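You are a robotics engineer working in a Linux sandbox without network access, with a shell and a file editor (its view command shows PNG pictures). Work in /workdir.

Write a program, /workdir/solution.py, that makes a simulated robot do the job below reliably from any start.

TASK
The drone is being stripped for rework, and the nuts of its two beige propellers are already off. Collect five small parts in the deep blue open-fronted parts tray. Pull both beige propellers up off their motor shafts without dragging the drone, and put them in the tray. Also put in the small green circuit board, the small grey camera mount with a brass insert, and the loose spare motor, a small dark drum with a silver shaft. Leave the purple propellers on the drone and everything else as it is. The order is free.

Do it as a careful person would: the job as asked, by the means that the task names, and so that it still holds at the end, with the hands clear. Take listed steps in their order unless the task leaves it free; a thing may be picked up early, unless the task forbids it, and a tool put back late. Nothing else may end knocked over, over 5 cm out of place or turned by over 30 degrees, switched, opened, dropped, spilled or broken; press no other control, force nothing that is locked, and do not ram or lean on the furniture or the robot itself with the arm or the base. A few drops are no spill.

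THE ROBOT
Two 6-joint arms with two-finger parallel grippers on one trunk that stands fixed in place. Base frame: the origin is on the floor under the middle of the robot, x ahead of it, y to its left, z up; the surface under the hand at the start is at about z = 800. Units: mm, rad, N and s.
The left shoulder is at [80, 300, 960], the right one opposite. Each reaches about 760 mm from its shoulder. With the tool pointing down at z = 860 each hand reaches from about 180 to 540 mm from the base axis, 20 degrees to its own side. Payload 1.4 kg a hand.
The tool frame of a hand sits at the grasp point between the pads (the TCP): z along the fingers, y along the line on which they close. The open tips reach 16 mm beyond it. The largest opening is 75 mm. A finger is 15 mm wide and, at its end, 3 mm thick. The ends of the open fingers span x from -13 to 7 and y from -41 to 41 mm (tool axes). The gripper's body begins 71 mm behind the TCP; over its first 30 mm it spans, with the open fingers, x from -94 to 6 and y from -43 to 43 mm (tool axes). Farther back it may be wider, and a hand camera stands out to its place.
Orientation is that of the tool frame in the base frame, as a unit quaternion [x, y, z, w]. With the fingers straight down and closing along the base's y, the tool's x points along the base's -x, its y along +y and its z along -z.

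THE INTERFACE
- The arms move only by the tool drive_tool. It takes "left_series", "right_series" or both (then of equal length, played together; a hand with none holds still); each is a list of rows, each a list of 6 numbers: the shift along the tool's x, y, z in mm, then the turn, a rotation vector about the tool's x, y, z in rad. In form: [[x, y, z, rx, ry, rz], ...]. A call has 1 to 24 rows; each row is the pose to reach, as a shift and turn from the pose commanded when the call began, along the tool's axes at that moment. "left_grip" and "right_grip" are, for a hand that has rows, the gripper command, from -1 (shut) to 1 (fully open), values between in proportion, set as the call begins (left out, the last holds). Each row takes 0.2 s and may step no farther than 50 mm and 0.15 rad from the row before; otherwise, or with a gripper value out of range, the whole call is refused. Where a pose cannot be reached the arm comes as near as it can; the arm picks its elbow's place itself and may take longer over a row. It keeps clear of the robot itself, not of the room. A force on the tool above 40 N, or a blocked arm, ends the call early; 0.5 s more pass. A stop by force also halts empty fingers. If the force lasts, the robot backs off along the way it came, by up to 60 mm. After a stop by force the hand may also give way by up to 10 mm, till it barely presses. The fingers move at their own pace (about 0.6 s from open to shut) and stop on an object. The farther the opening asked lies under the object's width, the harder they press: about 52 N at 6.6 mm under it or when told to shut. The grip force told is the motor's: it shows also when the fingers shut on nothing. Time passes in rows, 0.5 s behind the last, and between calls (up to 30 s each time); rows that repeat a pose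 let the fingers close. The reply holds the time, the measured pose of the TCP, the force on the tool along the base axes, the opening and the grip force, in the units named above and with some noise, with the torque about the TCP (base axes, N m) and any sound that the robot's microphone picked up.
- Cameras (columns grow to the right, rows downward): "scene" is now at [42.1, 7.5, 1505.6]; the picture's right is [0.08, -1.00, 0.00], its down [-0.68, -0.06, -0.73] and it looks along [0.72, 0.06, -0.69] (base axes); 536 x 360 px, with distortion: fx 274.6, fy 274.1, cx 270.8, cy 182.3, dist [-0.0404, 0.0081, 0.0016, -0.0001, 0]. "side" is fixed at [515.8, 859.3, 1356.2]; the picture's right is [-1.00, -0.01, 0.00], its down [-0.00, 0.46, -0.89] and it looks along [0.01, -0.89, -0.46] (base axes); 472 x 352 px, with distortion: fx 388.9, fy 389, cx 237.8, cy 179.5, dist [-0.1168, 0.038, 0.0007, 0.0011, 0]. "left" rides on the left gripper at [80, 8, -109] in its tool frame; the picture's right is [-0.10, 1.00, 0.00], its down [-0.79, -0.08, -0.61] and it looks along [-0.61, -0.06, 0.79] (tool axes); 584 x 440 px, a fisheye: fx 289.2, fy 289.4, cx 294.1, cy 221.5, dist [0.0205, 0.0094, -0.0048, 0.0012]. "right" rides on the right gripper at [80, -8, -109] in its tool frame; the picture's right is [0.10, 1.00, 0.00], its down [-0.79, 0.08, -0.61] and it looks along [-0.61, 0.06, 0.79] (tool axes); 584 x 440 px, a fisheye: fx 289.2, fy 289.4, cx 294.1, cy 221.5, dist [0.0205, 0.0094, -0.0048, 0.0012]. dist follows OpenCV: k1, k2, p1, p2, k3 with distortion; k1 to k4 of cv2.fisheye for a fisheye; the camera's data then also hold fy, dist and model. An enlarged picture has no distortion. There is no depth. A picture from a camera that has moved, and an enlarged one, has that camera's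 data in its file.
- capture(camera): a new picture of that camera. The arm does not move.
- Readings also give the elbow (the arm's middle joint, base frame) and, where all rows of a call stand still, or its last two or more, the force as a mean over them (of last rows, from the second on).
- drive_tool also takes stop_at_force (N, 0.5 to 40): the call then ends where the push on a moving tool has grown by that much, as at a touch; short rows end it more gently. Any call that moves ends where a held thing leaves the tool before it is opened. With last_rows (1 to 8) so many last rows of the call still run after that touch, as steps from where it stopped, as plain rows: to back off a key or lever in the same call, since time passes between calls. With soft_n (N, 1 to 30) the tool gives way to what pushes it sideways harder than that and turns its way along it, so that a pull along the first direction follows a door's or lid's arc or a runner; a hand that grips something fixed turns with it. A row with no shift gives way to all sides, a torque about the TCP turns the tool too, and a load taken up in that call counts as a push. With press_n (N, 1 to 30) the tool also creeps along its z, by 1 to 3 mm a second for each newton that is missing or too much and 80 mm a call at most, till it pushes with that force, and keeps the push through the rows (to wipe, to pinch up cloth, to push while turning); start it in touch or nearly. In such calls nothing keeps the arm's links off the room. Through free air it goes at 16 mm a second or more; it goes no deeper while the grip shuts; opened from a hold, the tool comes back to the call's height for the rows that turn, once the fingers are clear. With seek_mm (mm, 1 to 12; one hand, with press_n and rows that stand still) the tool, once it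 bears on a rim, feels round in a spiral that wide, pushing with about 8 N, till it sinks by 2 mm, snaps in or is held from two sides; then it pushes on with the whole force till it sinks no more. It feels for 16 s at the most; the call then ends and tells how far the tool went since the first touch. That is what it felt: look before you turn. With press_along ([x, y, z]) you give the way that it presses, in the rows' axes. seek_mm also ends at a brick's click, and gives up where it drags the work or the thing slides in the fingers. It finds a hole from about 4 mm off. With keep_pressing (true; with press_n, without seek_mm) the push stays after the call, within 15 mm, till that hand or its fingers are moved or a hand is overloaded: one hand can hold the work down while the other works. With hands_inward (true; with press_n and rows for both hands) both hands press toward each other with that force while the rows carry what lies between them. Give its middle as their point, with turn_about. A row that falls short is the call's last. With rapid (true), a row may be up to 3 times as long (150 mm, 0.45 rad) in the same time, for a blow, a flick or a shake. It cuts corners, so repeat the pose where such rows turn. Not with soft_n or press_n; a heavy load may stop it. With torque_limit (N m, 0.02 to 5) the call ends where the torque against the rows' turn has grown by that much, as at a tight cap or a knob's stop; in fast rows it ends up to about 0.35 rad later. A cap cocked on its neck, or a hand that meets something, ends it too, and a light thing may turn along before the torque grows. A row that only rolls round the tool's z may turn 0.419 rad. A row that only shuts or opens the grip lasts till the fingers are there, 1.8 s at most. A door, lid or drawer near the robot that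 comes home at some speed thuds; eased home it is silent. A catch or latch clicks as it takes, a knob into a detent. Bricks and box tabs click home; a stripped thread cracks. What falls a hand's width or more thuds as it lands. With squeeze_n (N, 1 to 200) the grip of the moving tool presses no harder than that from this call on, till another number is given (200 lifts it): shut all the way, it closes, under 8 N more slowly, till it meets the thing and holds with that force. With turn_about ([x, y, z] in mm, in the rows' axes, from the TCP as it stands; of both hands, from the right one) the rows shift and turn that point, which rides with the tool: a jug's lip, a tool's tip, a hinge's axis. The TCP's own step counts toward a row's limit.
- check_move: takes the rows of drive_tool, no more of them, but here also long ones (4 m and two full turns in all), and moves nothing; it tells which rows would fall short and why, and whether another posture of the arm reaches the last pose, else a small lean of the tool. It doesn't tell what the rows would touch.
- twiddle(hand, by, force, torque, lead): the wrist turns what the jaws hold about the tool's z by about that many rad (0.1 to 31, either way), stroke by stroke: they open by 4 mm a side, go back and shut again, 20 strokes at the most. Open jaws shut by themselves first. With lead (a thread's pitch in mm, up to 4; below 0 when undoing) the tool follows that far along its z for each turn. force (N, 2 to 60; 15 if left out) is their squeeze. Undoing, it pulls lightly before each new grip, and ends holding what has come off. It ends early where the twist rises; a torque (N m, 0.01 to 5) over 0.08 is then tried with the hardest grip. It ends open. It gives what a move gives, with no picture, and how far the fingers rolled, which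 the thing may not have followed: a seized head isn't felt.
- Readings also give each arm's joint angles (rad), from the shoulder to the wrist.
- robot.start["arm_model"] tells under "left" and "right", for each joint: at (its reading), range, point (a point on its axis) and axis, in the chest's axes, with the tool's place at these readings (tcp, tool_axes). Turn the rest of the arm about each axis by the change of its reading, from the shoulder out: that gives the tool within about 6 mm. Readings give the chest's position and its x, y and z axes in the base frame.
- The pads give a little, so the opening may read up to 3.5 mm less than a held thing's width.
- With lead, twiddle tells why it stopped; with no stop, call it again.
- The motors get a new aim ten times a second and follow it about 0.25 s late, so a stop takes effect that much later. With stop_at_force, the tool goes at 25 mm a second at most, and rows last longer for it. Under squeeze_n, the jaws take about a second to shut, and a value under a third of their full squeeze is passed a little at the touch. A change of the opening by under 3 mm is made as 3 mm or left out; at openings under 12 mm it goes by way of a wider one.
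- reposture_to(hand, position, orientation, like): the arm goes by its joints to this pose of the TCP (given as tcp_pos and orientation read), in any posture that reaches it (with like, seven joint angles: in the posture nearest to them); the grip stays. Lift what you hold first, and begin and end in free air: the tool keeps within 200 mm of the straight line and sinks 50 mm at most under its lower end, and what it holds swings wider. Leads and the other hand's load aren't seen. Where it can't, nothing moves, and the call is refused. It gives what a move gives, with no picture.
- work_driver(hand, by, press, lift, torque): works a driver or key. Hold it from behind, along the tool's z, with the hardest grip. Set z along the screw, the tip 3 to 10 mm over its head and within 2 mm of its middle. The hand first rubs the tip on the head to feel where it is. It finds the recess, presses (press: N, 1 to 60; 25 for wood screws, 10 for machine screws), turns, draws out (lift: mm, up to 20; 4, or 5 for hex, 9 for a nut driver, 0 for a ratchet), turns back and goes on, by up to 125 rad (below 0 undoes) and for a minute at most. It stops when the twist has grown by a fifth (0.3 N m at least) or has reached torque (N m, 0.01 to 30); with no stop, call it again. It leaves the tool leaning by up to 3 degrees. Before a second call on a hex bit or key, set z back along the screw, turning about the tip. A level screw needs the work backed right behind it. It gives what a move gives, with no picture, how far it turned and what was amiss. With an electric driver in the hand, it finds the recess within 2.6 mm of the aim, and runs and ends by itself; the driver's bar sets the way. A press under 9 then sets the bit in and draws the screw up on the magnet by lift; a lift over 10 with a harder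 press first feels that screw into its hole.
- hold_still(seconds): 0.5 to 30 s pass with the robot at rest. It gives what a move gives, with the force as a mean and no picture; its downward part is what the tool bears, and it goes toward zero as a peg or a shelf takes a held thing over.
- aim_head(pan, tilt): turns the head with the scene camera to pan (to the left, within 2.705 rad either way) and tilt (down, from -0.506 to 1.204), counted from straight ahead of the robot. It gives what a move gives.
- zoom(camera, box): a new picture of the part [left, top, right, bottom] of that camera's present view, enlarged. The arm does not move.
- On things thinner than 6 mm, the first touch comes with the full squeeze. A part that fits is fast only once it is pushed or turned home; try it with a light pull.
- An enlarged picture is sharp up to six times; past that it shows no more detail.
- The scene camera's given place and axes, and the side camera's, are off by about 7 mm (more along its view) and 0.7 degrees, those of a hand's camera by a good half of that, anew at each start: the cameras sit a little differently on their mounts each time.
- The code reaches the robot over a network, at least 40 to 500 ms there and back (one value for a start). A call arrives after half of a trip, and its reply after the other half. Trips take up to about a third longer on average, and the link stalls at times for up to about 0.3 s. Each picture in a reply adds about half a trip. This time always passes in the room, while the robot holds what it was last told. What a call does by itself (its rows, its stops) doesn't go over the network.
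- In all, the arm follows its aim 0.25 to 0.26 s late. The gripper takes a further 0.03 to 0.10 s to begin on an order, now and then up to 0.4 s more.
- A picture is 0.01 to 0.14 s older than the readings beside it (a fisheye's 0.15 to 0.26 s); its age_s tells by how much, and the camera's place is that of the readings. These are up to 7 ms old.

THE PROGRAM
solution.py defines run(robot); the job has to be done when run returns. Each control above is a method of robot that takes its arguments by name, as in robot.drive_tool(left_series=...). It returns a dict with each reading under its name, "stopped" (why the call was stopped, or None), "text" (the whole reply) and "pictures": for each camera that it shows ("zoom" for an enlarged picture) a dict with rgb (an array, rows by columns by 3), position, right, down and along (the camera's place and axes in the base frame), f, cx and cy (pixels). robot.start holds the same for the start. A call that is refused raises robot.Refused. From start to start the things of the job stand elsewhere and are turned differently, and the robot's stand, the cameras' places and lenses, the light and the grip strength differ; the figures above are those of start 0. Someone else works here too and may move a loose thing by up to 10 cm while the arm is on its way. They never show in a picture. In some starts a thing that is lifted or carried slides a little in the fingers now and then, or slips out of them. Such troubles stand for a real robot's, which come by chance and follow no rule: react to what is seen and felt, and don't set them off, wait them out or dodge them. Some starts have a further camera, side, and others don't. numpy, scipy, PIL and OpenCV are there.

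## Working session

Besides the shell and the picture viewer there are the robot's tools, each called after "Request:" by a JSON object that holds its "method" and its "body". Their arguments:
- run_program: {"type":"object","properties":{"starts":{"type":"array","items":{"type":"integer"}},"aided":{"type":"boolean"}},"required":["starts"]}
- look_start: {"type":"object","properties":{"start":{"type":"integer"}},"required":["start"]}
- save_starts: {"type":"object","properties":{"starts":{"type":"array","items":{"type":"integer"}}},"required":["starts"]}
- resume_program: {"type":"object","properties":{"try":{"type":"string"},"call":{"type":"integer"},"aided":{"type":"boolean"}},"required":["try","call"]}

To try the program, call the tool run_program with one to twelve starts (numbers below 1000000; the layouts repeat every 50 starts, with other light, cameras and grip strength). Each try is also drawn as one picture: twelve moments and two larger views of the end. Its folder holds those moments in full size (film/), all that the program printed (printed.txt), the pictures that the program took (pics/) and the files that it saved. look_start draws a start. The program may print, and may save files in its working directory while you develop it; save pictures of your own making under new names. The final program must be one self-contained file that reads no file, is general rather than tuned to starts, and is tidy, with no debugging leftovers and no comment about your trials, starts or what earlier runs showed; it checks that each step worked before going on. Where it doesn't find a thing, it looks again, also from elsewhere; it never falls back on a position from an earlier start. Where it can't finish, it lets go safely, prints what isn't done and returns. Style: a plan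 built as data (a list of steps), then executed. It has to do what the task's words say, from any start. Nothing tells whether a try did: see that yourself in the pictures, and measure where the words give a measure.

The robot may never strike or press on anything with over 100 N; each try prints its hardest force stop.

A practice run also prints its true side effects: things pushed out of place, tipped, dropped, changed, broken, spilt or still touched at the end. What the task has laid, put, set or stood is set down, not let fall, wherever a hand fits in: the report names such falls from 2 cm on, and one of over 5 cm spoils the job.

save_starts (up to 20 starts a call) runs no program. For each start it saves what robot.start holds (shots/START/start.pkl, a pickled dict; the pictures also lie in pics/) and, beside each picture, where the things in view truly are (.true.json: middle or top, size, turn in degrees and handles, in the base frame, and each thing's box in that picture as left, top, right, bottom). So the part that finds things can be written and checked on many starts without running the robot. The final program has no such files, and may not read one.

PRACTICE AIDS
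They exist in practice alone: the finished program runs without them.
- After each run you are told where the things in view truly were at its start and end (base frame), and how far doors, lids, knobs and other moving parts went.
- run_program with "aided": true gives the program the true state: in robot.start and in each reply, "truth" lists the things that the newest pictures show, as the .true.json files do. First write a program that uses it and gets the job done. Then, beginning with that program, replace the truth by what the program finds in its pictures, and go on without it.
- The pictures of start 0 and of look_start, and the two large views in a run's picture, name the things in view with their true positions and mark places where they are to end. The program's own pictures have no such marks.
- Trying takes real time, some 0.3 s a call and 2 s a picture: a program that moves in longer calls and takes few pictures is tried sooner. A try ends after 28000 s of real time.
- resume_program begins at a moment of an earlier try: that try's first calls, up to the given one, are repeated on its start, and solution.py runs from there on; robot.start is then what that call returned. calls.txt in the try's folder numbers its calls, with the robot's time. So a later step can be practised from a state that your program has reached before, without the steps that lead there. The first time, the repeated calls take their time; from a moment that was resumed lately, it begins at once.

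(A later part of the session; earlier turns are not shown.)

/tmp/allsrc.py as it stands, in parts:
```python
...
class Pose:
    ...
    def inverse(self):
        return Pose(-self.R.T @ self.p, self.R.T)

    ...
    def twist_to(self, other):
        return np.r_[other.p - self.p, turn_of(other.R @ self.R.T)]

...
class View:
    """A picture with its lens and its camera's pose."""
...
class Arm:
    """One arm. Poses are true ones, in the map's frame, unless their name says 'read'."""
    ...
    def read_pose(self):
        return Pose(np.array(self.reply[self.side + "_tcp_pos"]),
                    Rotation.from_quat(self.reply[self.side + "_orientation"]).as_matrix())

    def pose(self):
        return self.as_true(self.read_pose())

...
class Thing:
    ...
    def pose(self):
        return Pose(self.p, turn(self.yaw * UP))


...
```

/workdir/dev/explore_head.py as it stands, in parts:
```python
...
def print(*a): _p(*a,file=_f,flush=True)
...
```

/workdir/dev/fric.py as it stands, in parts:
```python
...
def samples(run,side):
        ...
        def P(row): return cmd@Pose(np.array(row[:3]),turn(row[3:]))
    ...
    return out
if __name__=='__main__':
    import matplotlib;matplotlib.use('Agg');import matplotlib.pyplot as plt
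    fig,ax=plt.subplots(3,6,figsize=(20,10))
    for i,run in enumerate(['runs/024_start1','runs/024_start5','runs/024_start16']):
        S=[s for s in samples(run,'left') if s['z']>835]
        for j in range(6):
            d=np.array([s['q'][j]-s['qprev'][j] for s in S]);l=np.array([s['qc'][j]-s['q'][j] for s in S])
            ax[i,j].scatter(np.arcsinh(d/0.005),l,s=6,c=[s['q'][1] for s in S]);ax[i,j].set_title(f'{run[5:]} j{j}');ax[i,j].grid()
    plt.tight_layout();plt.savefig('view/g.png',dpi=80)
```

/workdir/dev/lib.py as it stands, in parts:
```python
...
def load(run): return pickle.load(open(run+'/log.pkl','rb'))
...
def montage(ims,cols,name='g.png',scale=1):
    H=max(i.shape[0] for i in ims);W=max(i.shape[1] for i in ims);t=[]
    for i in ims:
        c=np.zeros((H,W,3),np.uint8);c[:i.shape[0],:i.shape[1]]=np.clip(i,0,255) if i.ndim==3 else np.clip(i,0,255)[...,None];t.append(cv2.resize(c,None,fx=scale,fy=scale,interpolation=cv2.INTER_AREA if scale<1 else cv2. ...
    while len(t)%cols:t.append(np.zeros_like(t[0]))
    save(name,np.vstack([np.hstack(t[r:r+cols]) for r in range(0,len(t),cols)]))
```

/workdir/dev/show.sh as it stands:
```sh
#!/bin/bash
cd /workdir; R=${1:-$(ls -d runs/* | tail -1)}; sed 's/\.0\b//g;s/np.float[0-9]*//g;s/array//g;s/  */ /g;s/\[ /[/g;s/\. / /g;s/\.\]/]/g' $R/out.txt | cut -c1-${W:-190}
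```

```bash
cd /workdir && cat >> dev/lib.py <<'EOF'
def scatter(x,y,title='',c=None,W=330,H=260,yr=None,xr=None):
    im=np.full((H,W,3),255,np.uint8);x=np.asarray(x,float);y=np.asarray(y,float)
    xr=xr or (x.min(),x.max());yr=yr or tuple(np.percentile(y,[.5,99.5]))
    X=lambda v:int(25+(v-xr[0])/(xr[1]-xr[0]+1e-12)*(W-35));Y=lambda v:int(H-15-(v-yr[0])/(yr[1]-yr[0]+1e-12)*(H-40))
    cv2.line(im,(X(0),0),(X(0),H),(200,200,200));cv2.line(im,(0,Y(0)),(W,Y(0)),(200,200,200))
    c=np.zeros(len(x)) if c is None else (np.asarray(c)-np.min(c))/(np.ptp(c)+1e-12)
    for a,b,k in zip(x,y,c): cv2.circle(im,(X(a),Y(b)),2,(int(255*k),0,int(255*(1-k))),-1)
    cv2.putText(im,f'{title} y {yr[0]:.3g}..{yr[1]:.3g} x {xr[0]:.2g}..{xr[1]:.2g}',(2,12),0,.38,(0,0,0));return im
EOF
python3 - <<'EOF'
s=open('/workdir/dev/fric.py').read()
s=s[:s.index("if __name__")]+'''if __name__=='__main__':
    ims=[]
    for i,run in enumerate(['runs/024_start1','runs/024_start5','runs/024_start16']):
        S=[s for s in samples(run,'left') if s['z']>835]
        for j in range(6):
            d=np.array([s['q'][j]-s['qprev'][j] for s in S]);l=np.array([s['qc'][j]-s['q'][j] for s in S])
            ims.append(scatter(np.arcsinh(d/0.005),l,f'{run[9:]} j{j}',[s['q'][1] for s in S],W=300))
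    montage(ims,6)
'''
open('/workdir/dev/fric.py','w').write(s)
EOF
python3 dev/fric.py
```

```text
(no output)
```

View /workdir/view/g.png

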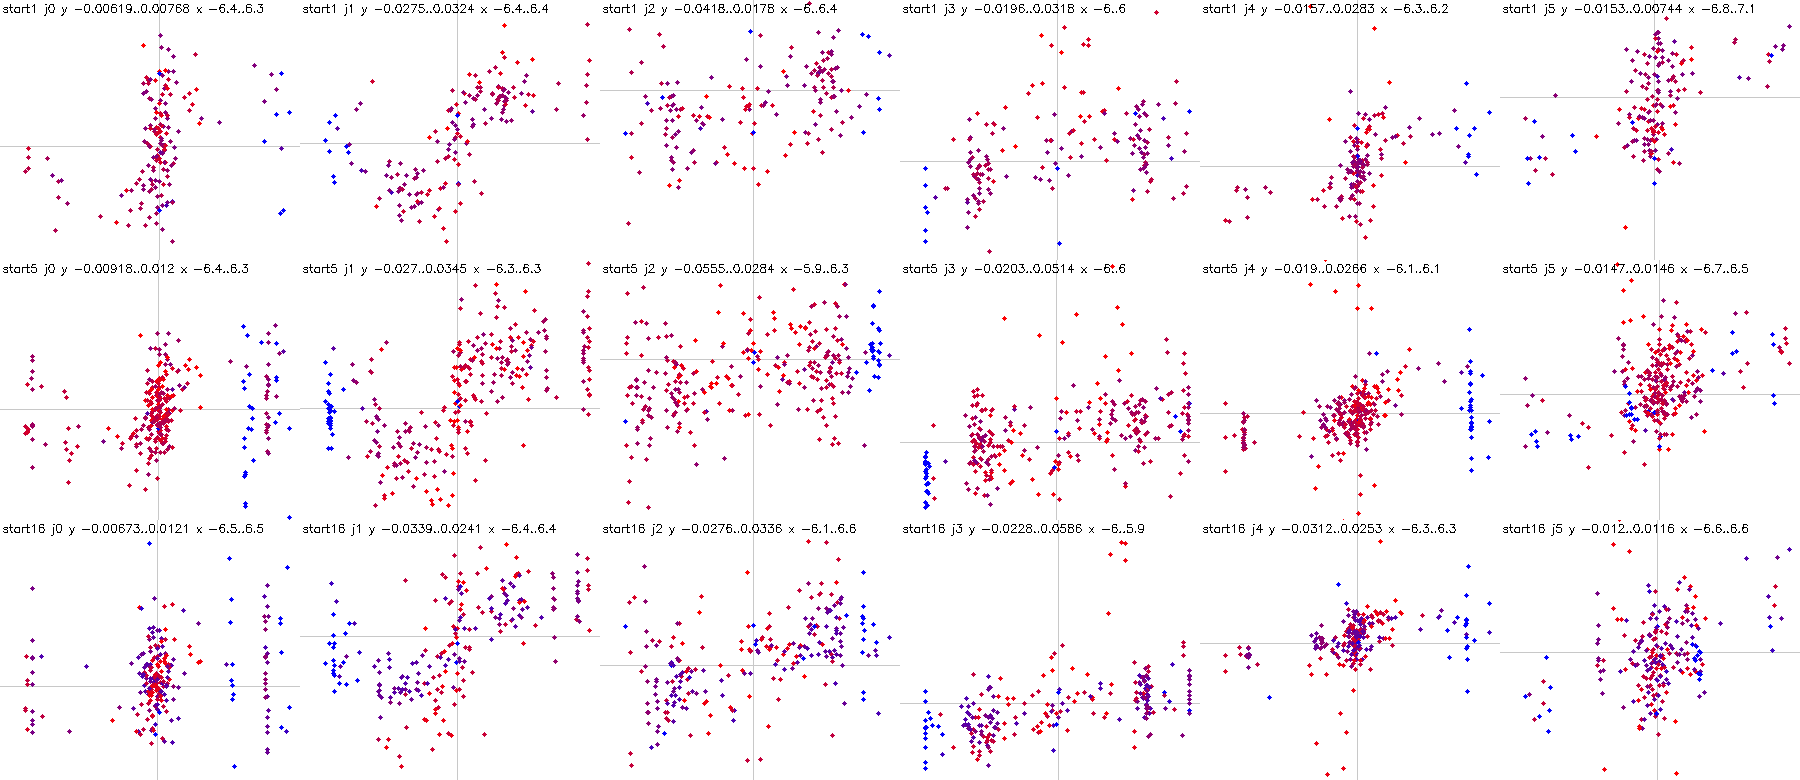

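```bash
cd /workdir && cat > /tmp/a.py <<'EOF'
exec(open('/workdir/dev/fric.py').read().split("if __name__")[0])
np.set_printoptions(precision=1,suppress=True,linewidth=200,formatter={'float':lambda v:'%6.1f'%v})
import sys
S=samples('runs/024_start'+sys.argv[1],sys.argv[4] if len(sys.argv)>4 else 'left')
for s in S:
    if int(sys.argv[2])<=s['n']<=int(sys.argv[3]):
        print(s['n'],len(s['qs'])-1,'dc',(s['qc']-s['qs'][0])[:4]*1e3,'dq',(s['q']-s['qprev'])[:4]*1e3,'lead',(s['qc']-s['q'])[:4]*1e3,'xyz',s['lead'],'z %.1f'%s['z'],s['f'])
EOF
python3 /tmp/a.py 5 462 510
```

```text
463 16 dc [-191.5 1357.4 -860.1  834.2] dq [-179.4 1312.6 -794.7  791.8] lead [  -4.9   40.5  -54.4   29.0] xyz [   2.6   -0.3   -5.1] z 913.9 [-3.3, -2.1, 0.2]
465 3 dc [  -7.5   23.3   76.3  -85.4] dq [  -6.6   40.3   52.4  -71.9] lead [  -5.8   23.5  -30.5   15.6] xyz [   2.3   -1.4   -3.3] z 882.1 [-12.2, -6.0, -3.2]
466 2 dc [  -1.1  -16.2  114.0 -104.5] dq [  -2.2    4.9   93.1  -87.4] lead [  -4.7    2.4   -9.6   -1.5] xyz [   3.2   -0.4    1.2] z 856.4 [2.8, 2.8, 0.4]
468 1 dc [   3.6  -16.9   76.0  -77.5] dq [   1.7   -6.1   74.3  -78.4] lead [  -2.8   -8.3   -7.9   -0.6] xyz [   3.4    0.7    5.8] z 840.5 [5.4, 3.1, 1.0]
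469 2 dc [   2.0   -0.1   37.8  -45.8] dq [  -1.1   -0.8   27.9  -41.7] lead [   0.3   -7.7    1.9   -4.8] xyz [   1.4    0.8    3.1] z 833.8 [8.3, 5.4, 0.7]
470 1 dc [   3.0    1.4    8.4   -3.4] dq [   3.3   -0.2   21.8  -14.9] lead [   0.0   -6.1  -11.5    6.7] xyz [   2.1    1.2    5.7] z 828.5 [5.9, 2.5, -0.5]
471 1 dc [  -0.3    2.0  -14.0   11.7] dq [  -0.1   -0.2   -1.3    3.4] lead [  -0.2   -4.0  -24.2   15.0] xyz [   3.2    1.8    7.8] z 828.9 [-2.3, -1.3, -2.5]
472 1 dc [  -0.2    2.3  -12.9    8.4] dq [  -1.5   -1.0  -18.7   11.1] lead [   1.1   -0.7  -18.5   12.2] xyz [   1.8    1.3    4.9] z 834.0 [3.3, 2.5, -2.0]
473 5 dc [   0.0   16.5   49.4  -65.9] dq [   1.5    4.8   28.2  -47.2] lead [  -0.4   11.0    2.7   -6.4] xyz [  -0.5   -0.6   -5.8] z 824.7 [-0.6, 0.2, 0.5]
474 4 dc [  -0.0  -21.2  -72.5   93.7] dq [   0.3   -6.2  -36.9   71.9] lead [  -0.7   -4.0  -32.9   15.5] xyz [   5.1    2.4   10.0] z 836.9 [-1.2, -0.6, -4.0]
475 2 dc [  -0.5    3.3   17.1  -28.6] dq [  -1.7    3.2   -5.7   -7.8] lead [   0.6   -3.9  -10.1   -5.4] xyz [   4.0    2.2    4.3] z 836.8 [-3.6, -2.1, -0.8]
476 1 dc [   1.2    0.7   21.6  -20.2] dq [   1.4   -0.4    9.0  -20.7] lead [   0.4   -2.8    2.5   -4.8] xyz [   0.9    0.1    0.7] z 834.7 [3.5, 1.5, 0.5]
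477 1 dc [  -0.2    1.5   11.8    0.9] dq [  -0.6   -0.4   29.0  -11.8] lead [   0.8   -0.9  -14.7    7.9] xyz [   1.9    1.3    4.1] z 827.7 [-2.3, -2.2, -1.2]
478 1 dc [   0.4    2.2  -17.7   12.9] dq [  -0.4   -1.2   -5.0    8.1] lead [   1.6    2.5  -27.4   12.7] xyz [   3.3    2.8    5.6] z 829.5 [-2.3, -1.5, -0.5]
479 5 dc [   0.0   17.7   47.3  -65.0] dq [   2.3    2.9   26.9  -52.2] lead [  -0.7   17.2   -6.9   -0.1] xyz [  -0.3   -0.3   -6.3] z 821.4 [-6.3, -4.2, 0.5]
480 4 dc [   0.0  -22.9  -69.5   92.4] dq [  -0.7   -1.1  -59.5   85.0] lead [   0.1   -4.7  -16.9    7.3] xyz [   2.9    1.7    6.3] z 836.8 [-4.6, -1.5, -1.8]
481 1 dc [  -0.7    0.5   21.7  -28.8] dq [  -2.2   -3.6   13.2  -22.2] lead [   1.5   -0.5   -8.3    0.7] xyz [   1.6    1.6    2.3] z 835.1 [7.4, 4.4, -0.1]
482 1 dc [   1.4    4.6    7.5   -6.1] dq [   2.9    2.6   22.6  -16.5] lead [   0.0    1.5  -23.4   11.0] xyz [   3.1    2.0    5.1] z 828.3 [5.8, 2.6, 0.1]
483 1 dc [  -1.5    2.6  -16.0   10.8] dq [  -0.5   -0.5   -5.4    7.9] lead [  -1.0    4.6  -33.9   13.9] xyz [   4.8    2.6    6.3] z 829.9 [-3.1, -1.8, -2.2]
484 1 dc [  -1.0    3.0  -10.4    2.8] dq [  -2.9   -1.3  -23.9    6.3] lead [   0.9    8.9  -20.4   10.3] xyz [   1.3    1.7    1.0] z 836.4 [6.3, 4.2, -0.1]
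485 5 dc [   0.0   16.5   49.2  -65.8] dq [  -0.2    4.8   36.5  -59.7] lead [   1.1   20.7   -7.7    4.3] xyz [  -1.9   -0.1   -7.7] z 825.1 [1.8, 0.4, 1.9]
486 4 dc [   0.0  -21.3  -72.3   93.6] dq [  -0.6    0.2  -74.1   94.2] lead [   1.7   -0.8   -5.9    3.6] xyz [   0.1    1.4    1.9] z 843.5 [-2.6, -0.8, -1.6]
487 5 dc [   0.2 -200.8 -220.9  241.6] dq [   2.3 -198.1 -221.8  243.7] lead [  -0.4   -3.6   -5.0    1.5] xyz [   0.3    0.1    3.0] z 991.0 [6.8, 3.4, 3.6]
488 14 dc [ 192.5 -1156.1  828.1 -806.0] dq [ 191.8 -1158.6  823.4 -796.7] lead [   0.3   -1.1   -0.3   -7.8] xyz [   0.1    0.1    2.1] z 1294.5 [2.3, 0.9, 3.1]
498 16 dc [-190.8 1354.9 -856.7  831.3] dq [-188.7 1343.3 -862.9  820.6] lead [  -1.8   10.6    5.9    2.8] xyz [  -2.0   -1.3   -6.3] z 915.4 [-3.0, -0.5, -0.3]
500 3 dc [  -5.7   -2.8  129.7 -108.4] dq [  -6.7    9.3  136.6 -106.5] lead [  -0.8   -1.4   -1.0    0.9] xyz [   0.1    0.2    0.9] z 877.0 [6.8, 3.7, 2.6]
501 2 dc [   0.9  -14.2   88.2  -94.9] dq [   1.2   -2.7   90.6  -93.7] lead [  -1.0  -12.9   -3.4   -0.3] xyz [   1.9    1.1    6.7] z 855.4 [8.7, 4.6, 1.5]
503 1 dc [   2.4   -4.2   46.1  -55.2] dq [   2.5   -4.9   47.3  -54.7] lead [  -1.1  -12.2   -4.6   -0.8] xyz [   2.5    1.1    6.7] z 845.7 [7.5, 3.9, -0.2]
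504 3 dc [  -0.1   11.0   35.6  -47.5] dq [  -0.3    3.7   33.3  -49.3] lead [  -0.9   -4.9   -2.3    0.9] xyz [   1.0    0.2    2.8] z 835.6 [8.5, 3.9, 0.0]
505 1 dc [   0.2    8.4    0.2    2.7] dq [  -0.8   -1.1    8.7   -6.1] lead [   0.1    4.6  -10.8    9.8] xyz [   0.2   -0.3    0.6] z 833.9 [3.0, 2.5, -0.3]
506 1 dc [   1.0    9.6   -8.8    9.0] dq [   0.3    2.6  -12.8   17.3] lead [   0.9   11.5   -6.9    1.4] xyz [   0.0    0.1   -3.6] z 835.9 [-7.4, -4.4, -0.9]
507 1 dc [   0.8    7.1    3.7   -8.2] dq [   2.5    1.0    4.8  -11.7] lead [  -0.9   17.6   -8.0    4.9] xyz [  -0.9   -1.0   -6.1] z 834.2 [-3.0, -1.3, 2.0]
508 5 dc [   0.0   19.3   44.2  -63.5] dq [   0.6    8.9   46.0  -56.9] lead [  -1.6   28.0   -9.8   -1.7] xyz [  -0.4   -1.0  -10.5] z 818.6 [0.9, 1.2, 3.5]
509 8 dc [   0.0    0.0    0.0    0.0] dq [  -0.5   -6.1    9.4  -10.9] lead [  -1.0   34.1  -19.2    9.2] xyz [  -1.5   -0.6  -11.0] z 819.1 [3.9, 2.0, 3.9]
510 5 dc [   0.0    0.0    0.0    0.0] dq [  -0.1   -0.8   -0.9    0.1] lead [  -0.9   34.9  -18.4    9.1] xyz [  -2.0   -0.4  -11.6] z 819.7 [-0.2, 0.0, 0.8]
```

```bash
cd /workdir && cat > /tmp/b.py <<'EOF'
exec(open('/workdir/dev/lib.py').read())
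for st in (1,5,16):
    start,log=load('runs/024_start%d'%st)
    out=[]
    for n in range(len(log[:600])-1):
        (a,kw,o),(b,_,o2)=log[n],log[n+1]
        if a=='drive_tool' and 'left_series' in kw and b=='capture':
            rows=np.array(kw['left_series']);still=len(rows)>1 and np.allclose(rows[-1],rows[-2])
            d=np.array(o2['left_tcp_pos'])-o['left_tcp_pos']
            out.append((n+1,len(rows),still,d,o2['clock']-o['clock'],o['clock']-log[n-1][2]['clock']))
    print(st)
    for o in out[:24]: print(o)
EOF
python3 /tmp/b.py; python3 - <<'EOF'
exec(open('/workdir/dev/lib.py').read())
start,log=load('/workdir/runs/024_start5')
print(log[470][2]['text']); print(log[470][2].keys())
EOF
```

```text
clock: 846.3
left_tcp_pos: [481.1, 530.1, 828.9]
left_orientation: [-0.299, 0.951, 0.017, 0.078]
left_force: [-2.3, -1.3, -2.5]
left_torque: [0.02, -0.02, 0.02]
left_gripper_width: 52.9
left_grasp_force: 0.1
left_joint angles: [-0.508, 0.958, 0.0, 1.009, 1.018, 1.574, 0.101]
left_elbow: [265.9, 414.9, 1112.1]
right_tcp_pos: [408.1, -257.7, 1293.4]
right_orientation: [-0.083, 0.728, 0.093, 0.674]
right_force: [1.1, 1.8, 0.6]
right_torque: [0.04, 0.02, -0.01]
right_gripper_width: 0.0
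right_grasp_force: 42.0
right_joint angles: [0.005, -0.403, 0.0, 1.564, 0.489, 1.326, 0.003]
right_elbow: [-23.9, -300.0, 1203.0]
left joints allow a turn about the tool's z of: [2.094, -1.92]
chest position: [0.1, 0.2, 959.9]
chest axes: [[1.0, 0.0, 0.0], [0.0, 1.0, 0.0], [0.0, 0.0, 1.0]]
head pan, tilt: [0.12, 0.949]
dict_keys(['stopped', 'text', 'clock', 'left_tcp_pos', 'left_orientation', 'left_force', 'left_torque', 'left_gripper_width', 'left_grasp_force', 'left_joint angles', 'left_elbow', 'right_tcp_pos', 'right_orientation', 'right_force', 'right_torque', 'right_gripper_width', 'right_grasp_force', 'right_joint angles', 'right_elbow', "left joints allow a turn about the tool's z of", 'chest position', 'chest axes', 'head pan, tilt', 'truth', 'pictures'])Traceback (most recent call last):
  File "/tmp/b.py", line 9, in <module>
    d=np.array(o2['left_tcp_pos'])-o['left_tcp_pos']
               ~~^^^^^^^^^^^^^^^^
KeyError: 'left_tcp_pos'
```

```bash
cd /workdir && cat > /tmp/b.py <<'EOF'
exec(open('/workdir/dev/lib.py').read())
for st in (1,5,16):
    start,log=load('runs/024_start%d'%st)
    class R: pass
    r=R();r.start=start;arm=Arm(r,'left')
    out=[]
    for n in range(len(log[:600])-1):
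        (a,kw,o),(b,kw2,o2)=log[n],log[n+1]
        if a=='drive_tool' and 'left_series' in kw and b=='capture' and kw2['camera']=='left':
            rows=np.array(kw['left_series']);still=len(rows)>1 and np.allclose(rows[-1],rows[-2])
            arm.reply=o;p=View(o2['pictures']['left']).pose@arm.camera.inverse()
            out.append((n+1,len(rows),still,arm.read_pose().twist_to(p)*[1,1,1,57,57,57],o2['pictures']['left'].get('age_s')))
    print(st,o2.keys())
    for o in out[:22]: print(o)
EOF
python3 /tmp/b.py
```

```text
1 dict_keys(['stopped', 'text', '5.20 times; it has an f, cx and cy of its own', 'truth', 'pictures'])
(2, 17, True, array([ 0.8, -0. , -0.2,  0.1, -0. , -0.1]), 0.201)
(19, 23, True, array([ 0.2,  0.2,  0.1, -0.1,  0. , -0. ]), 0.184)
(22, 2, False, array([ 0.2,  0.3,  0.1,  0. ,  0. , -0. ]), 0.2)
(33, 13, True, array([-0.5, -0.5, -0.1, -0. , -0. ,  0. ]), 0.197)
(50, 16, True, array([ 0.5,  0.3, -0.1, -0.1,  0. , -0. ]), 0.194)
(53, 2, False, array([ 0.6,  0.4, -0.4, -0.1, -0. ,  0.1]), 0.201)
(56, 14, True, array([-0.3, -0.4,  0.1,  0. ,  0.1, -0. ]), 0.178)
(59, 2, False, array([-0.8, -0.2,  0.1,  0.1,  0. , -0. ]), 0.202)
(69, 5, True, array([ 1.3, -0.7,  0.3,  0. ,  0.3,  0. ]), 0.182)
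(86, 19, True, array([ 0.3,  0.3,  0. , -0.2,  0. ,  0. ]), 0.192)
(89, 2, False, array([ 0.5,  0.2, -0.1, -0.2,  0.1,  0.1]), 0.179)
(98, 19, True, array([ 1.3, -0.5,  0.5,  0. ,  0.2,  0.1]), 0.177)
(126, 24, True, array([ 0.8,  0. ,  0.5,  0.1,  0.2, -0.1]), 0.176)
(129, 2, False, array([ 0.8,  0.2,  0.7, -0. ,  0.3, -0. ]), 0.196)
(200, 1, False, array([ 0.3,  0.4, -0.5, -0. ,  0.1,  0. ]), 0.176)
(203, 2, False, array([ 0. , -0. , -0.1, -0.1,  0. ,  0.1]), 0.189)
(213, 13, True, array([-0.3, -0.4, -0.2,  0. ,  0. ,  0. ]), 0.18)
(253, 24, True, array([ 1. , -0.1,  0.4,  0.1,  0.3, -0. ]), 0.187)
(256, 3, False, array([ 1. ,  0.1,  0.8, -0.1,  0.2,  0. ]), 0.18)
(284, 24, True, array([ 0.8,  0.4,  0.5, -0. ,  0.1, -0. ]), 0.179)
(303, 16, True, array([-0.1,  0.3,  0. , -0. ,  0. ,  0.1]), 0.202)
(306, 2, False, array([-0.2,  0.2,  0.1, -0. , -0. , -0. ]), 0.175)
5 dict_keys(['stopped', 'text', '4.77 times; it has an f, cx and cy of its own', 'truth', 'pictures'])
(2, 15, True, array([ 0.5, -0. ,  0.6,  0. ,  0.1, -0.1]), 0.197)
(20, 2, True, array([-1.3,  1.5,  0.1,  0.2,  0. , -0. ]), 0.219)
(23, 2, False, array([-1.1,  1.7,  0.3,  0.3,  0.1, -0.1]), 0.212)
(43, 5, True, array([-0.9,  2.1, -0. ,  0.3,  0. , -0.1]), 0.221)
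(46, 2, False, array([-1.4,  3.1, -1.6,  0.5,  0.2, -0. ]), 0.21)
(57, 10, True, array([ 1.1,  0.3,  0.4,  0. , -0.1, -0. ]), 0.216)
(108, 1, False, array([ 0.2, -0. ,  0.4,  0.1,  0. ,  0. ]), 0.221)
(111, 2, False, array([ 0.5,  0.1,  0.4,  0. ,  0. , -0.1]), 0.197)
(121, 13, True, array([ 1. ,  0.7,  0.1, -0.1, -0.1, -0. ]), 0.192)
(139, 2, True, array([-1.3,  0.9, -0. ,  0.1,  0.1, -0.1]), 0.216)
(142, 2, False, array([-0.9,  1. , -0.4,  0.1,  0.2, -0. ]), 0.195)
(152, 4, True, array([ 1. ,  0.6,  0.3, -0.1,  0. , -0. ]), 0.201)
(180, 1, False, array([-0. ,  0.9, -0.6,  0.1,  0.1,  0. ]), 0.196)
(183, 2, False, array([-0.7,  0.5, -1.1,  0.3,  0.1,  0.1]), 0.19)
(217, 1, False, array([-0.3,  0.4, -0.8,  0.2,  0.2,  0.1]), 0.207)
(220, 3, False, array([-0.6,  0.1, -0.7,  0.2,  0.1,  0. ]), 0.203)
(278, 3, True, array([-1.1,  1.6, -0. ,  0.3,  0.1, -0.1]), 0.192)
(281, 2, False, array([-1.2,  1.4, -0.2,  0.2,  0.1, -0.1]), 0.194)
(292, 5, True, array([ 1.3,  1.4,  0.2, -0. , -0. ,  0. ]), 0.207)
(389, 1, False, array([-0.3,  0.5, -0.9,  0.1,  0.3, -0.1]), 0.215)
(392, 3, False, array([ 0.1,  0.7, -1.3,  0.1, -0. ,  0. ]), 0.191)
(420, 3, True, array([-0.1,  0.3, -0.9, -0. ,  0.2, -0.1]), 0.191)
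16 dict_keys(['stopped', 'text', '3.14 times; it has an f, cx and cy of its own', 'truth', 'pictures'])
(2, 17, True, array([-0.9, -0.4,  0.9, -0.1, -0. ,  0. ]), 0.19)
(20, 2, True, array([-0.9, -0.5,  0.2,  0. ,  0.1, -0. ]), 0.193)
(23, 1, False, array([-0.6, -0.8,  0.7, -0.1,  0. , -0. ]), 0.203)
(35, 12, True, array([-0.6, -1. ,  0.5, -0. ,  0. , -0.1]), 0.186)
(85, 24, True, array([-0.6, -1. , -0. , -0. ,  0.2, -0. ]), 0.181)
(88, 2, False, array([-0.4, -1.1,  0.7, -0. ,  0. ,  0. ]), 0.204)
(97, 13, True, array([-0.4, -0.7,  0.3,  0.1,  0.1,  0. ]), 0.193)
(114, 14, True, array([-0.5, -0.5, -0. , -0. ,  0.1, -0. ]), 0.192)
(117, 2, False, array([-0.7, -0.2, -0.1, -0. ,  0.1,  0.1]), 0.18)
(127, 14, True, array([-0.5, -0.9,  0.1,  0.1, -0. ,  0. ]), 0.203)
(155, 2, True, array([-0.7, -0.6,  0.7, -0.1,  0.1,  0. ]), 0.199)
(158, 3, False, array([-0.4, -0.6,  0.3, -0.1, -0. , -0. ]), 0.184)
(219, 2, True, array([-0.1, -0.5,  0.3, -0.1,  0. ,  0.1]), 0.208)
(222, 2, False, array([-0.3, -0.6,  0.5, -0.1, -0. ,  0. ]), 0.196)
(253, 2, True, array([-0.3, -0.1,  0.1,  0. ,  0.1, -0. ]), 0.183)
(256, 2, False, array([-0.3, -0.4,  0.3, -0. ,  0.1, -0.1]), 0.205)
(272, 12, True, array([-0.6, -0.6,  0.3,  0. ,  0.1, -0. ]), 0.19)
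(309, 2, True, array([-0.7, -0.9,  0.4, -0. ,  0. ,  0.1]), 0.193)
(312, 2, False, array([-0.3, -0.5, -0.5, -0. ,  0.2,  0. ]), 0.184)
(342, 1, False, array([-0.6, -0.8,  0.6, -0. ,  0.1,  0.1]), 0.192)
(361, 23, True, array([-1.3,  0.5,  0.1,  0. , -0.2, -0.1]), 0.202)
(364, 2, False, array([-1.2,  0.4, -0.3,  0.1, -0.1, -0. ]), 0.18)
```

```bash
cd /workdir && python3 /tmp/a.py 3 222 232 right | cut -c1-200; W=200 dev/show.sh runs/024_start3 | sed -n '/^\[221\] survey/,/^\[232\]/p' | head -12; echo; python3 /tmp/a.py 5 319 329 right| cut -c1-200;  echo; python3 /tmp/a.py 1 136 168 left| cut -c1-200; echo;  python3 /tmp/a.py 5 180 196 left| cut -c1-200
```

```text
222 19 dc [ 252.6 1512.0 -868.2 -101.1] dq [ 240.8 1488.4 -835.6 -118.0] lead [   6.1   16.1  -15.3   10.1] xyz [   0.0    2.9   -6.1] z 950.1 [-9.5, -2.9, 0.4]
224 3 dc [  13.1   83.0  -41.2  -24.8] dq [  15.3   74.5  -33.3  -25.9] lead [   3.8   24.6  -23.2   11.2] xyz [   0.4    1.9   -8.8] z 918.5 [-5.3, -1.5, 0.7]
225 2 dc [  -1.7   51.3  -33.3    9.8] dq [  -0.1   51.2  -34.1   13.8] lead [   2.3   24.8  -22.4    7.1] xyz [   0.6    1.0   -8.6] z 895.7 [-14.2, -3.2, 0.9]
227 2 dc [  -0.4   20.5   25.8  -47.3] dq [   0.9   31.7    0.1  -33.6] lead [   0.9   13.6    3.3   -6.6] xyz [  -0.5   -0.5   -9.9] z 880.1 [0.0, -0.6, 2.1]
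228 3 dc [  -0.9   33.6  -35.6   29.0] dq [  -0.1   21.2  -25.1   14.4] lead [   0.1   26.0   -7.2    8.0] xyz [  -1.8   -1.6  -16.5] z 873.5 [-5.7, -1.8, 2.1]
229 2 dc [  -0.8   12.6  -10.8   14.7] dq [  -0.2    5.7  -10.6    8.6] lead [  -0.5   32.9   -7.4   14.1] xyz [  -3.2   -2.6  -22.3] z 872.6 [-9.9, -2.5, 3.7]
230 1 dc [  -0.6    7.1   -0.6    6.3] dq [   0.2   15.6  -33.6   21.9] lead [  -1.3   24.4   25.5   -1.5] xyz [  -5.4   -3.8  -27.9] z 872.4 [-15.7, -4.6, 3.2]
231 2 dc [  -0.8   -7.0   30.2  -14.3] dq [  -0.7   -9.7   26.4  -23.3] lead [  -1.3   27.1   29.3    7.4] xyz [  -7.5   -4.9  -33.0] z 872.0 [-11.6, -3.5, 4.3]
232 5 dc [  -3.2 -233.6   24.3  -11.7] dq [  -2.8 -176.9   27.3    8.0] lead [  -1.7  -29.5   26.3  -12.2] xyz [  -1.6   -1.2   11.1] z 981.4 [11.6, 3.2, 0.1]
[221] survey [493 435.4 800 ] 263 0.98 ('propeller', ([750.2, 133 , 838.5]), 17, 0.65)
[223] fix right [-4.3 -4.5 3.1 0.6 -0.2 -0.1] 171
[226] fix right [-1.1 -0.3 1.9 0.2 -0.1 0.2] 117
[231] TROUBLE something holds the right hand back
[242] survey [493.2 435.5 800 ] 263 0.98 ('propeller', ([750.5, 133.1, 838.5]), 17, 0.66)
[242] STEP pull the left beige propeller off 371.3
[251] survey [493.1 435.6 800 ] 263 0.98 ('propeller', ([750.5, 133.1, 838.5]), 17, 0.66)
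[253] fix right [0.2 -0.5 -0.4 0 0.2 -0.1] 157
[256] fix right [0.4 0.3 1 -0 -0.1 0.1] 95
[264] holding [-8.3, -2.1, 8.1] T[818, 27, 853, 118, 0]
[264] blade left [-35.8 28.8 6.3] pitch 17 x [-0.2 1 -0.2] gap 24
[266] fix left [-1.8 -0.9 -1.4 -0.3 -0.2 -0.3] 230

319 18 dc [  48.6 1175.1 -334.2 -153.1] dq [  50.0 1159.2 -317.7 -155.9] lead [   0.4   13.2   -6.4  -11.1] xyz [   3.1    0.1   -3.3] z 939.8 [-6.5, -1.1, -0.4]
321 3 dc [  -0.6   47.6   33.5  -85.3] dq [   1.1   45.6   19.5  -85.5] lead [  -1.3   15.2    7.6  -10.9] xyz [  -0.8    0.1  -10.3] z 918.9 [-0.5, -0.9, 2.3]
322 2 dc [  -1.7   29.3   48.9  -61.9] dq [  -1.6   26.7   64.8  -81.0] lead [  -1.4   17.7   -8.3    8.2] xyz [  -0.8   -0.1   -8.5] z 890.1 [4.1, -0.3, 2.1]
324 2 dc [  -0.4   26.7    3.6  -22.0] dq [  -0.8   32.9    0.8  -14.6] lead [  -1.1   11.6   -5.5    0.8] xyz [   0.2   -0.5   -4.9] z 872.4 [-5.4, -0.2, 1.3]
325 2 dc [   0.3   12.9   19.0  -42.6] dq [  -1.3    5.1    2.7  -10.9] lead [   0.5   19.4   10.9  -30.9] xyz [   0.5   -0.1  -11.1] z 870.1 [-5.3, -1.0, 4.0]
326 2 dc [   1.6    8.5   15.4  -31.4] dq [   1.9    2.2   18.4  -57.8] lead [   0.3   25.6    7.9   -4.4] xyz [  -3.5   -1.4  -18.3] z 871.1 [0.4, 0.4, 2.9]
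327 2 dc [  -0.3    6.4   -3.0   26.3] dq [   0.9   -0.3    3.7   -7.7] lead [  -0.9   32.4    1.1   29.5] xyz [  -8.1   -2.2  -25.3] z 871.0 [1.0, 0.3, 2.5]
328 2 dc [  -1.1    7.8   -7.9   34.1] dq [  -1.4    7.4  -12.0    8.8] lead [  -0.6   32.8    5.2   54.7] xyz [ -13.9   -2.6  -31.5] z 870.1 [-6.6, -0.4, 3.1]
329 5 dc [   0.6 -146.5 -292.2  346.0] dq [   0.2  -90.9 -285.4  398.0] lead [  -0.3  -22.8   -1.7    2.7] xyz [  -0.5   -0.7   14.0] z 976.7 [-3.1, -0.4, -2.4]

136 3 dc [  14.3   45.7  -85.4   19.7] dq [  14.3   21.5  -78.3   18.4] lead [   3.6   24.8  -24.4   11.6] xyz [   1.6    0.7   -8.6] z 860.8 [-8.3, 5.7, 2.1]
137 4 dc [  14.6   91.5 -126.7   44.4] dq [  16.7   93.3 -125.4   39.1] lead [   1.5   23.0  -25.7   16.9] xyz [   0.0    1.1   -7.0] z 842.5 [-5.3, 4.1, 0.9]
138 7 dc [   0.0    0.0    0.0    0.0] dq [  -0.7    6.3  -18.5    6.4] lead [   2.2   16.7   -7.2   10.5] xyz [  -0.7    1.1  -10.0] z 845.5 [-3.5, 4.0, 1.8]
139 4 dc [   0.0   39.3  -16.2  -23.1] dq [  -4.2   23.7  -21.9  -15.9] lead [   6.4   32.3   -1.5    3.3] xyz [  -0.4    1.8  -23.0] z 842.5 [-17.2, 7.7, 7.0]
163 4 dc [   0.0  -39.3   16.2   23.1] dq [   1.6   -8.7    9.5    1.0] lead [   4.8    1.7    5.3   25.4] xyz [  -0.9    1.0   -9.4] z 844.9 [7.7, -4.7, -1.5]
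164 5 dc [   0.0    0.0    0.0    0.0] dq [   0.1   -2.5   16.6   -3.8] lead [   4.7    4.2  -11.3   29.3] xyz [   0.2    1.5   -4.0] z 839.5 [3.0, -3.5, -0.5]
165 5 dc [ -28.2 -143.8  228.1  -56.4] dq [ -18.7 -122.5  216.6  -29.7] lead [  -4.8  -17.1    0.2    2.6] xyz [  -0.0   -3.3   10.3] z 838.1 [9.4, -7.1, -3.5]
166 4 dc [  -9.6  -74.4  -24.4   62.4] dq [ -11.6  -59.0    1.3   73.9] lead [  -2.8  -32.6  -25.5   -8.9] xyz [   4.6   -3.0   32.4] z 865.4 [-6.6, 4.8, -3.3]
167 3 dc [   1.4 -104.7 -150.7  262.8] dq [   1.0 -154.3 -105.8  219.3] lead [  -2.4   17.1  -70.5   34.6] xyz [   1.8   -1.9   12.7] z 972.7 [-3.1, 3.3, -3.4]

180 1 dc [   0.0    0.0    0.0    0.0] dq [   0.5    0.5   -1.8    2.8] lead [  -2.3   18.3  -21.5    2.9] xyz [   1.5   -2.4   -2.9] z 942.7 [-5.1, 3.8, 0.0]
182 3 dc [   0.7   85.9   -6.6  -79.0] dq [   0.4   86.6  -11.2  -63.7] lead [  -2.0   17.6  -16.9  -12.3] xyz [   2.0   -2.9   -2.1] z 903.9 [-7.4, 5.2, 0.9]
183 2 dc [   0.2   48.2   14.8  -74.3] dq [   0.9   45.9    3.5  -85.0] lead [  -2.7   19.9   -5.6   -1.5] xyz [  -1.1   -1.2  -10.0] z 887.7 [0.5, -0.1, 2.7]
185 5 dc [   0.6   53.3    1.1  -27.7] dq [  -2.5   58.6    7.7  -26.5] lead [   0.4   14.6  -12.2   -2.6] xyz [   1.1   -1.1   -4.3] z 852.2 [-5.8, 4.0, 2.1]
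186 2 dc [   3.1   -7.6   -2.0   -3.6] dq [   3.5   -0.7   -6.9   -0.2] lead [  -0.1    7.7   -7.3   -6.0] xyz [   1.1   -1.9   -1.4] z 855.0 [1.4, -3.0, -1.3]
187 1 dc [  -0.4   -6.7    4.6   -3.2] dq [  -2.3   -0.4    1.3  -12.2] lead [   1.7    1.4   -4.0    3.0] xyz [   1.0    0.1    0.0] z 856.5 [-3.2, 3.3, -0.1]
188 1 dc [   1.8   -6.3    3.3    9.0] dq [   2.1    0.3   -1.1    2.2] lead [   1.4   -5.2    0.4    9.7] xyz [   0.1    0.9    1.4] z 856.5 [0.1, -0.8, -0.9]
189 1 dc [  -0.3   -6.6    4.2    6.8] dq [  -0.2   -1.5    1.6   13.5] lead [   1.3  -10.3    3.0    3.1] xyz [   0.5    1.0    5.0] z 854.3 [2.6, -1.5, -1.0]
190 3 dc [  12.4   40.9  -75.3   21.3] dq [   9.8   12.8  -69.9   23.9] lead [   3.9   17.8   -2.4    0.5] xyz [   0.3    2.7  -10.3] z 869.7 [-6.4, 4.2, 1.7]
191 5 dc [  14.8   79.8  -97.0   33.3] dq [  18.5   64.9  -96.4    1.2] lead [   0.2   32.7   -3.0   32.6] xyz [  -3.9   -0.7  -26.8] z 867.2 [-9.6, 6.8, 5.6]
192 7 dc [   0.0    0.0    0.0    0.0] dq [  -1.7   15.9   -9.0   18.1] lead [   1.9   16.8    6.1   14.5] xyz [  -2.4    0.1  -17.0] z 857.4 [-0.6, 0.8, 1.4]
193 1 dc [   0.0    0.0    0.0    0.0] dq [   0.0    0.0    0.0    0.0] lead [   1.9   16.8    6.1   14.5] xyz [  -2.4    0.1  -17.0] z 857.4 [-0.9, -0.2, 2.3]
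194 5 dc [   0.0    0.0    0.0    0.0] dq [   2.4    0.7  -11.7  -26.0] lead [  -0.4   16.1   17.7   40.5] xyz [  -6.2   -0.7  -26.5] z 866.9 [1.0, -0.3, 2.3]
195 5 dc [ -28.7  -92.8  179.9  -22.7] dq [ -27.3  -93.2  169.1  -58.0] lead [  -1.8   16.5   28.5   75.9] xyz [ -12.4    5.7  -35.5] z 866.9 [5.9, -5.0, 2.5]
196 5 dc [   1.8 -211.8 -146.2  237.1] dq [   3.7 -182.0  -97.3  299.0] lead [  -3.7  -13.3  -20.4   14.0] xyz [  -0.3   -2.4   14.7] z 972.2 [-0.5, 0.3, -2.5]
```

```bash
cd /workdir && cat > /tmp/c.py <<'EOF'
exec(open('/workdir/dev/fric.py').read().split("if __name__")[0])
np.set_printoptions(precision=1,suppress=True,linewidth=220,formatter={'float':lambda v:'%5.0f'%v})
ALL=[]
for st in (1,3,4,5,6,11,16):
  for side in ('left','right'):
    S=samples('runs/024_start%d'%st,side)
    S=[s for s in S if np.linalg.norm(s['lead'])<17 and s['q'][1]>.2 and abs(s['qc']-s['qs'][0]).max()<.4]
    ALL+=[(st,side,s) for s in S]
    row=[]
    for j in range(6):
        d=np.array([s['q'][j]-s['qprev'][j] for s in S]);l=np.array([s['qc'][j]-s['q'][j] for s in S])*1e3
        t=.008 if j in(1,2,3) else .004
        row.append('|%s%s'%tuple('%4.0f±%2.0f'%(np.median(l[m]),l[m].std()) if m.sum()>3 else '    -  ' for m in (d>t,d<-t)))
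    print('%2d'%st,side[0],'%3d'%len(S),*row)
pickle.dump(ALL,open('/tmp/all.pkl','wb'))
ims=[]
for j in (1,2,3):
  for sg in (1,-1):
    S=[s for _,_,s in ALL if sg*(s['q'][j]-s['qprev'][j])>.008]
    ims.append(scatter([s['q'][1] for s in S],[(s['qc'][j]-s['q'][j])*1e3 for s in S],f'j{j} {sg} vs shoulder',W=450,H=330,yr=(-45,45)))
S=[s for st,side,s in ALL if st==5 and side=='left']
for j in (1,2,3):
    for sg in (1,-1):
        S2=[s for s in S if sg*(s['q'][j]-s['qprev'][j])>.008]
        x=np.array([s['q'][j] for s in S2]);l=np.array([(s['qc'][j]-s['q'][j]) for s in S2]);l-=l.mean()
        w=np.arange(10,600,.25);P=abs((l[None]*np.exp(1j*w[:,None]*x)).mean(1))*2e3;Q=abs(np.exp(1j*w[:,None]*x).mean(1))
        print(j,sg,len(x),'lead peak',w[P.argmax()],P.max().round(1),'rest peak',w[Q[60:].argmax()+60],Q[60:].max().round(2))
montage(ims,3)
EOF
python3 /tmp/c.py
```

```text
 1 l 188 |   2± 2  -3± 2 |  13± 5 -13± 8 |   4± 9 -10±12 |   5± 8  -4± 9 |   6± 8  -5± 4 |   2± 5  -2± 4
 1 r  40 |   4± 2    -   |  13± 3 -20± 6 |   8± 6  -4± 7 |   7±18 -13± 9 |   7± 4   4± 6 |  -4±12  -4± 4
 3 l 159 |   3± 3  -3± 1 |  13± 5 -16± 5 |   7± 8  -5± 8 |   4±15  -8± 8 |   4± 4  -5±10 |   3± 5  -1± 6
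 3 r  41 |    -    -5± 2 |  15± 5 -20± 6 |   7±10 -11±17 |   9±15  -6± 7 |   6± 3  -3± 5 |   5± 4    -  
 4 l 194 |   3± 4  -4± 1 |  10± 7 -15± 6 |   8± 8  -4± 9 |   1±18  -7± 7 |   4± 5  -4± 9 |   4± 3  -3± 8
 4 r  63 |    -      -   |  12± 5 -16± 5 |  10± 4  -5± 4 |   3±12 -10± 8 |   4± 3  -0± 2 |   4± 6  -4± 4
 5 l 284 |   4± 2  -3± 2 |  15± 8 -12± 8 |  -2±12 -12±13 |   8±11  -1± 9 |   3± 6  -3± 4 |   4± 4  -1± 6
 5 r  68 |   2± 3    -   |  15± 3 -18± 6 |   6± 9  -6± 7 |   9±14  -6±10 |   4± 2   1± 9 |   0±11  -1± 4
 6 l 223 |   4± 4  -1± 3 |  13± 6 -14± 7 |   5±10  -8±10 |   5± 8  -7±11 |   2± 8  -4± 4 |   5± 4  -3± 8
 6 r  97 |   5± 1  -3± 2 |  15± 4 -15± 9 |   4± 7  -9± 9 |  10±13  -5±10 |   5± 6  -1± 9 |   2± 5  -3± 5
11 l 155 |   3± 2  -4± 2 |   9± 5 -19± 6 |   6± 9  -3±10 |   4±12  -6± 8 |   4± 5  -0± 3 |   6± 5  -4± 5
11 r  35 |    -      -   |  18± 3 -19± 5 |   4± 4  -8± 8 |  18±17  -7± 6 |   8± 4   1± 5 |   5±17  -6± 9
16 l 169 |   2± 2  -2± 2 |  10± 7 -14±12 |  11± 9  -5± 9 |   4±16 -10± 9 |   6± 5  -3±10 |   0± 5  -1± 6
16 r  64 |   3± 2    -   |  12± 5 -17± 4 |   3± 6  -6± 8 |   6±12  -5± 8 |   1± 6  -5± 2 |   2± 9  -4± 6
1 1 77 lead peak 413.5 4.2 rest peak 26.25 0.31
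1 -1 46 lead peak 464.25 4.9 rest peak 247.25 0.3
2 1 135 lead peak 170.0 4.4 rest peak 242.75 0.19
2 -1 74 lead peak 108.5 6.9 rest peak 47.5 0.29
3 1 78 lead peak 533.5 5.9 rest peak 56.75 0.4
3 -1 148 lead peak 11.25 4.2 rest peak 28.5 0.24
```

View /workdir/view/g.png

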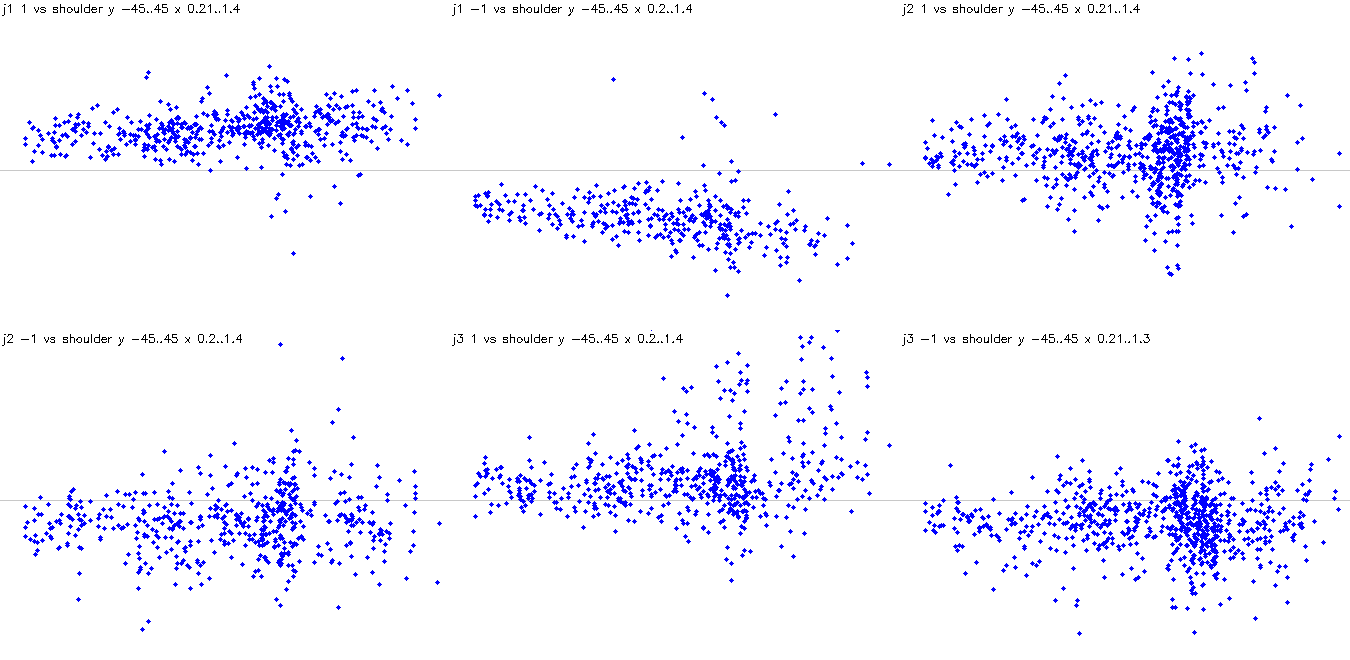

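```bash
cd /workdir && cat > /tmp/d.py <<'EOF'
exec(open('/workdir/dev/fric.py').read().split("if __name__")[0])
ALL=pickle.load(open('/tmp/all.pkl','rb'))
S=[s for _,_,s in ALL if s['z']>828 and s['q'][1]<1.1]
ims=[]
for j in (1,2,3):
    prev=np.array([s['qs'][0][j]-s['qprev'][j] for s in S])*1e3
    dc=np.array([s['qc'][j]-s['qs'][0][j] for s in S])*1e3
    dq=np.array([s['q'][j]-s['qprev'][j] for s in S])*1e3
    lead=prev+dc-dq
    v=np.array([s['qs'][-1][j]-s['qs'][-2][j] for s in S])*1e3
    ims.append(scatter(prev+dc,dq,f'j{j} dq vs cmd-qprev',W=450,H=330,xr=(-80,80),yr=(-80,80)))
    m=(dc>25)&(prev>-12)
    ims.append(scatter(prev[m],lead[m],f'j{j} lead vs prev (+)',W=450,H=330,xr=(-40,40),yr=(-40,40)))
    m=abs(dc)>25
    ims.append(scatter(v[m],lead[m],f'j{j} lead vs last row',W=450,H=330,xr=(-80,80),yr=(-40,40)))
    z=np.array([s['lead'][2] for s in S])
    l2=np.array([s['qc']-s['q'] for s in S])*1e3
    ims.append(scatter(l2[:,j],l2[:,j%3+1],f'lead j{j%3+1} vs j{j}',W=450,H=330,xr=(-40,40),yr=(-40,40)))
montage(ims,4)
EOF
python3 /tmp/d.py
```

```text
(no output)
```

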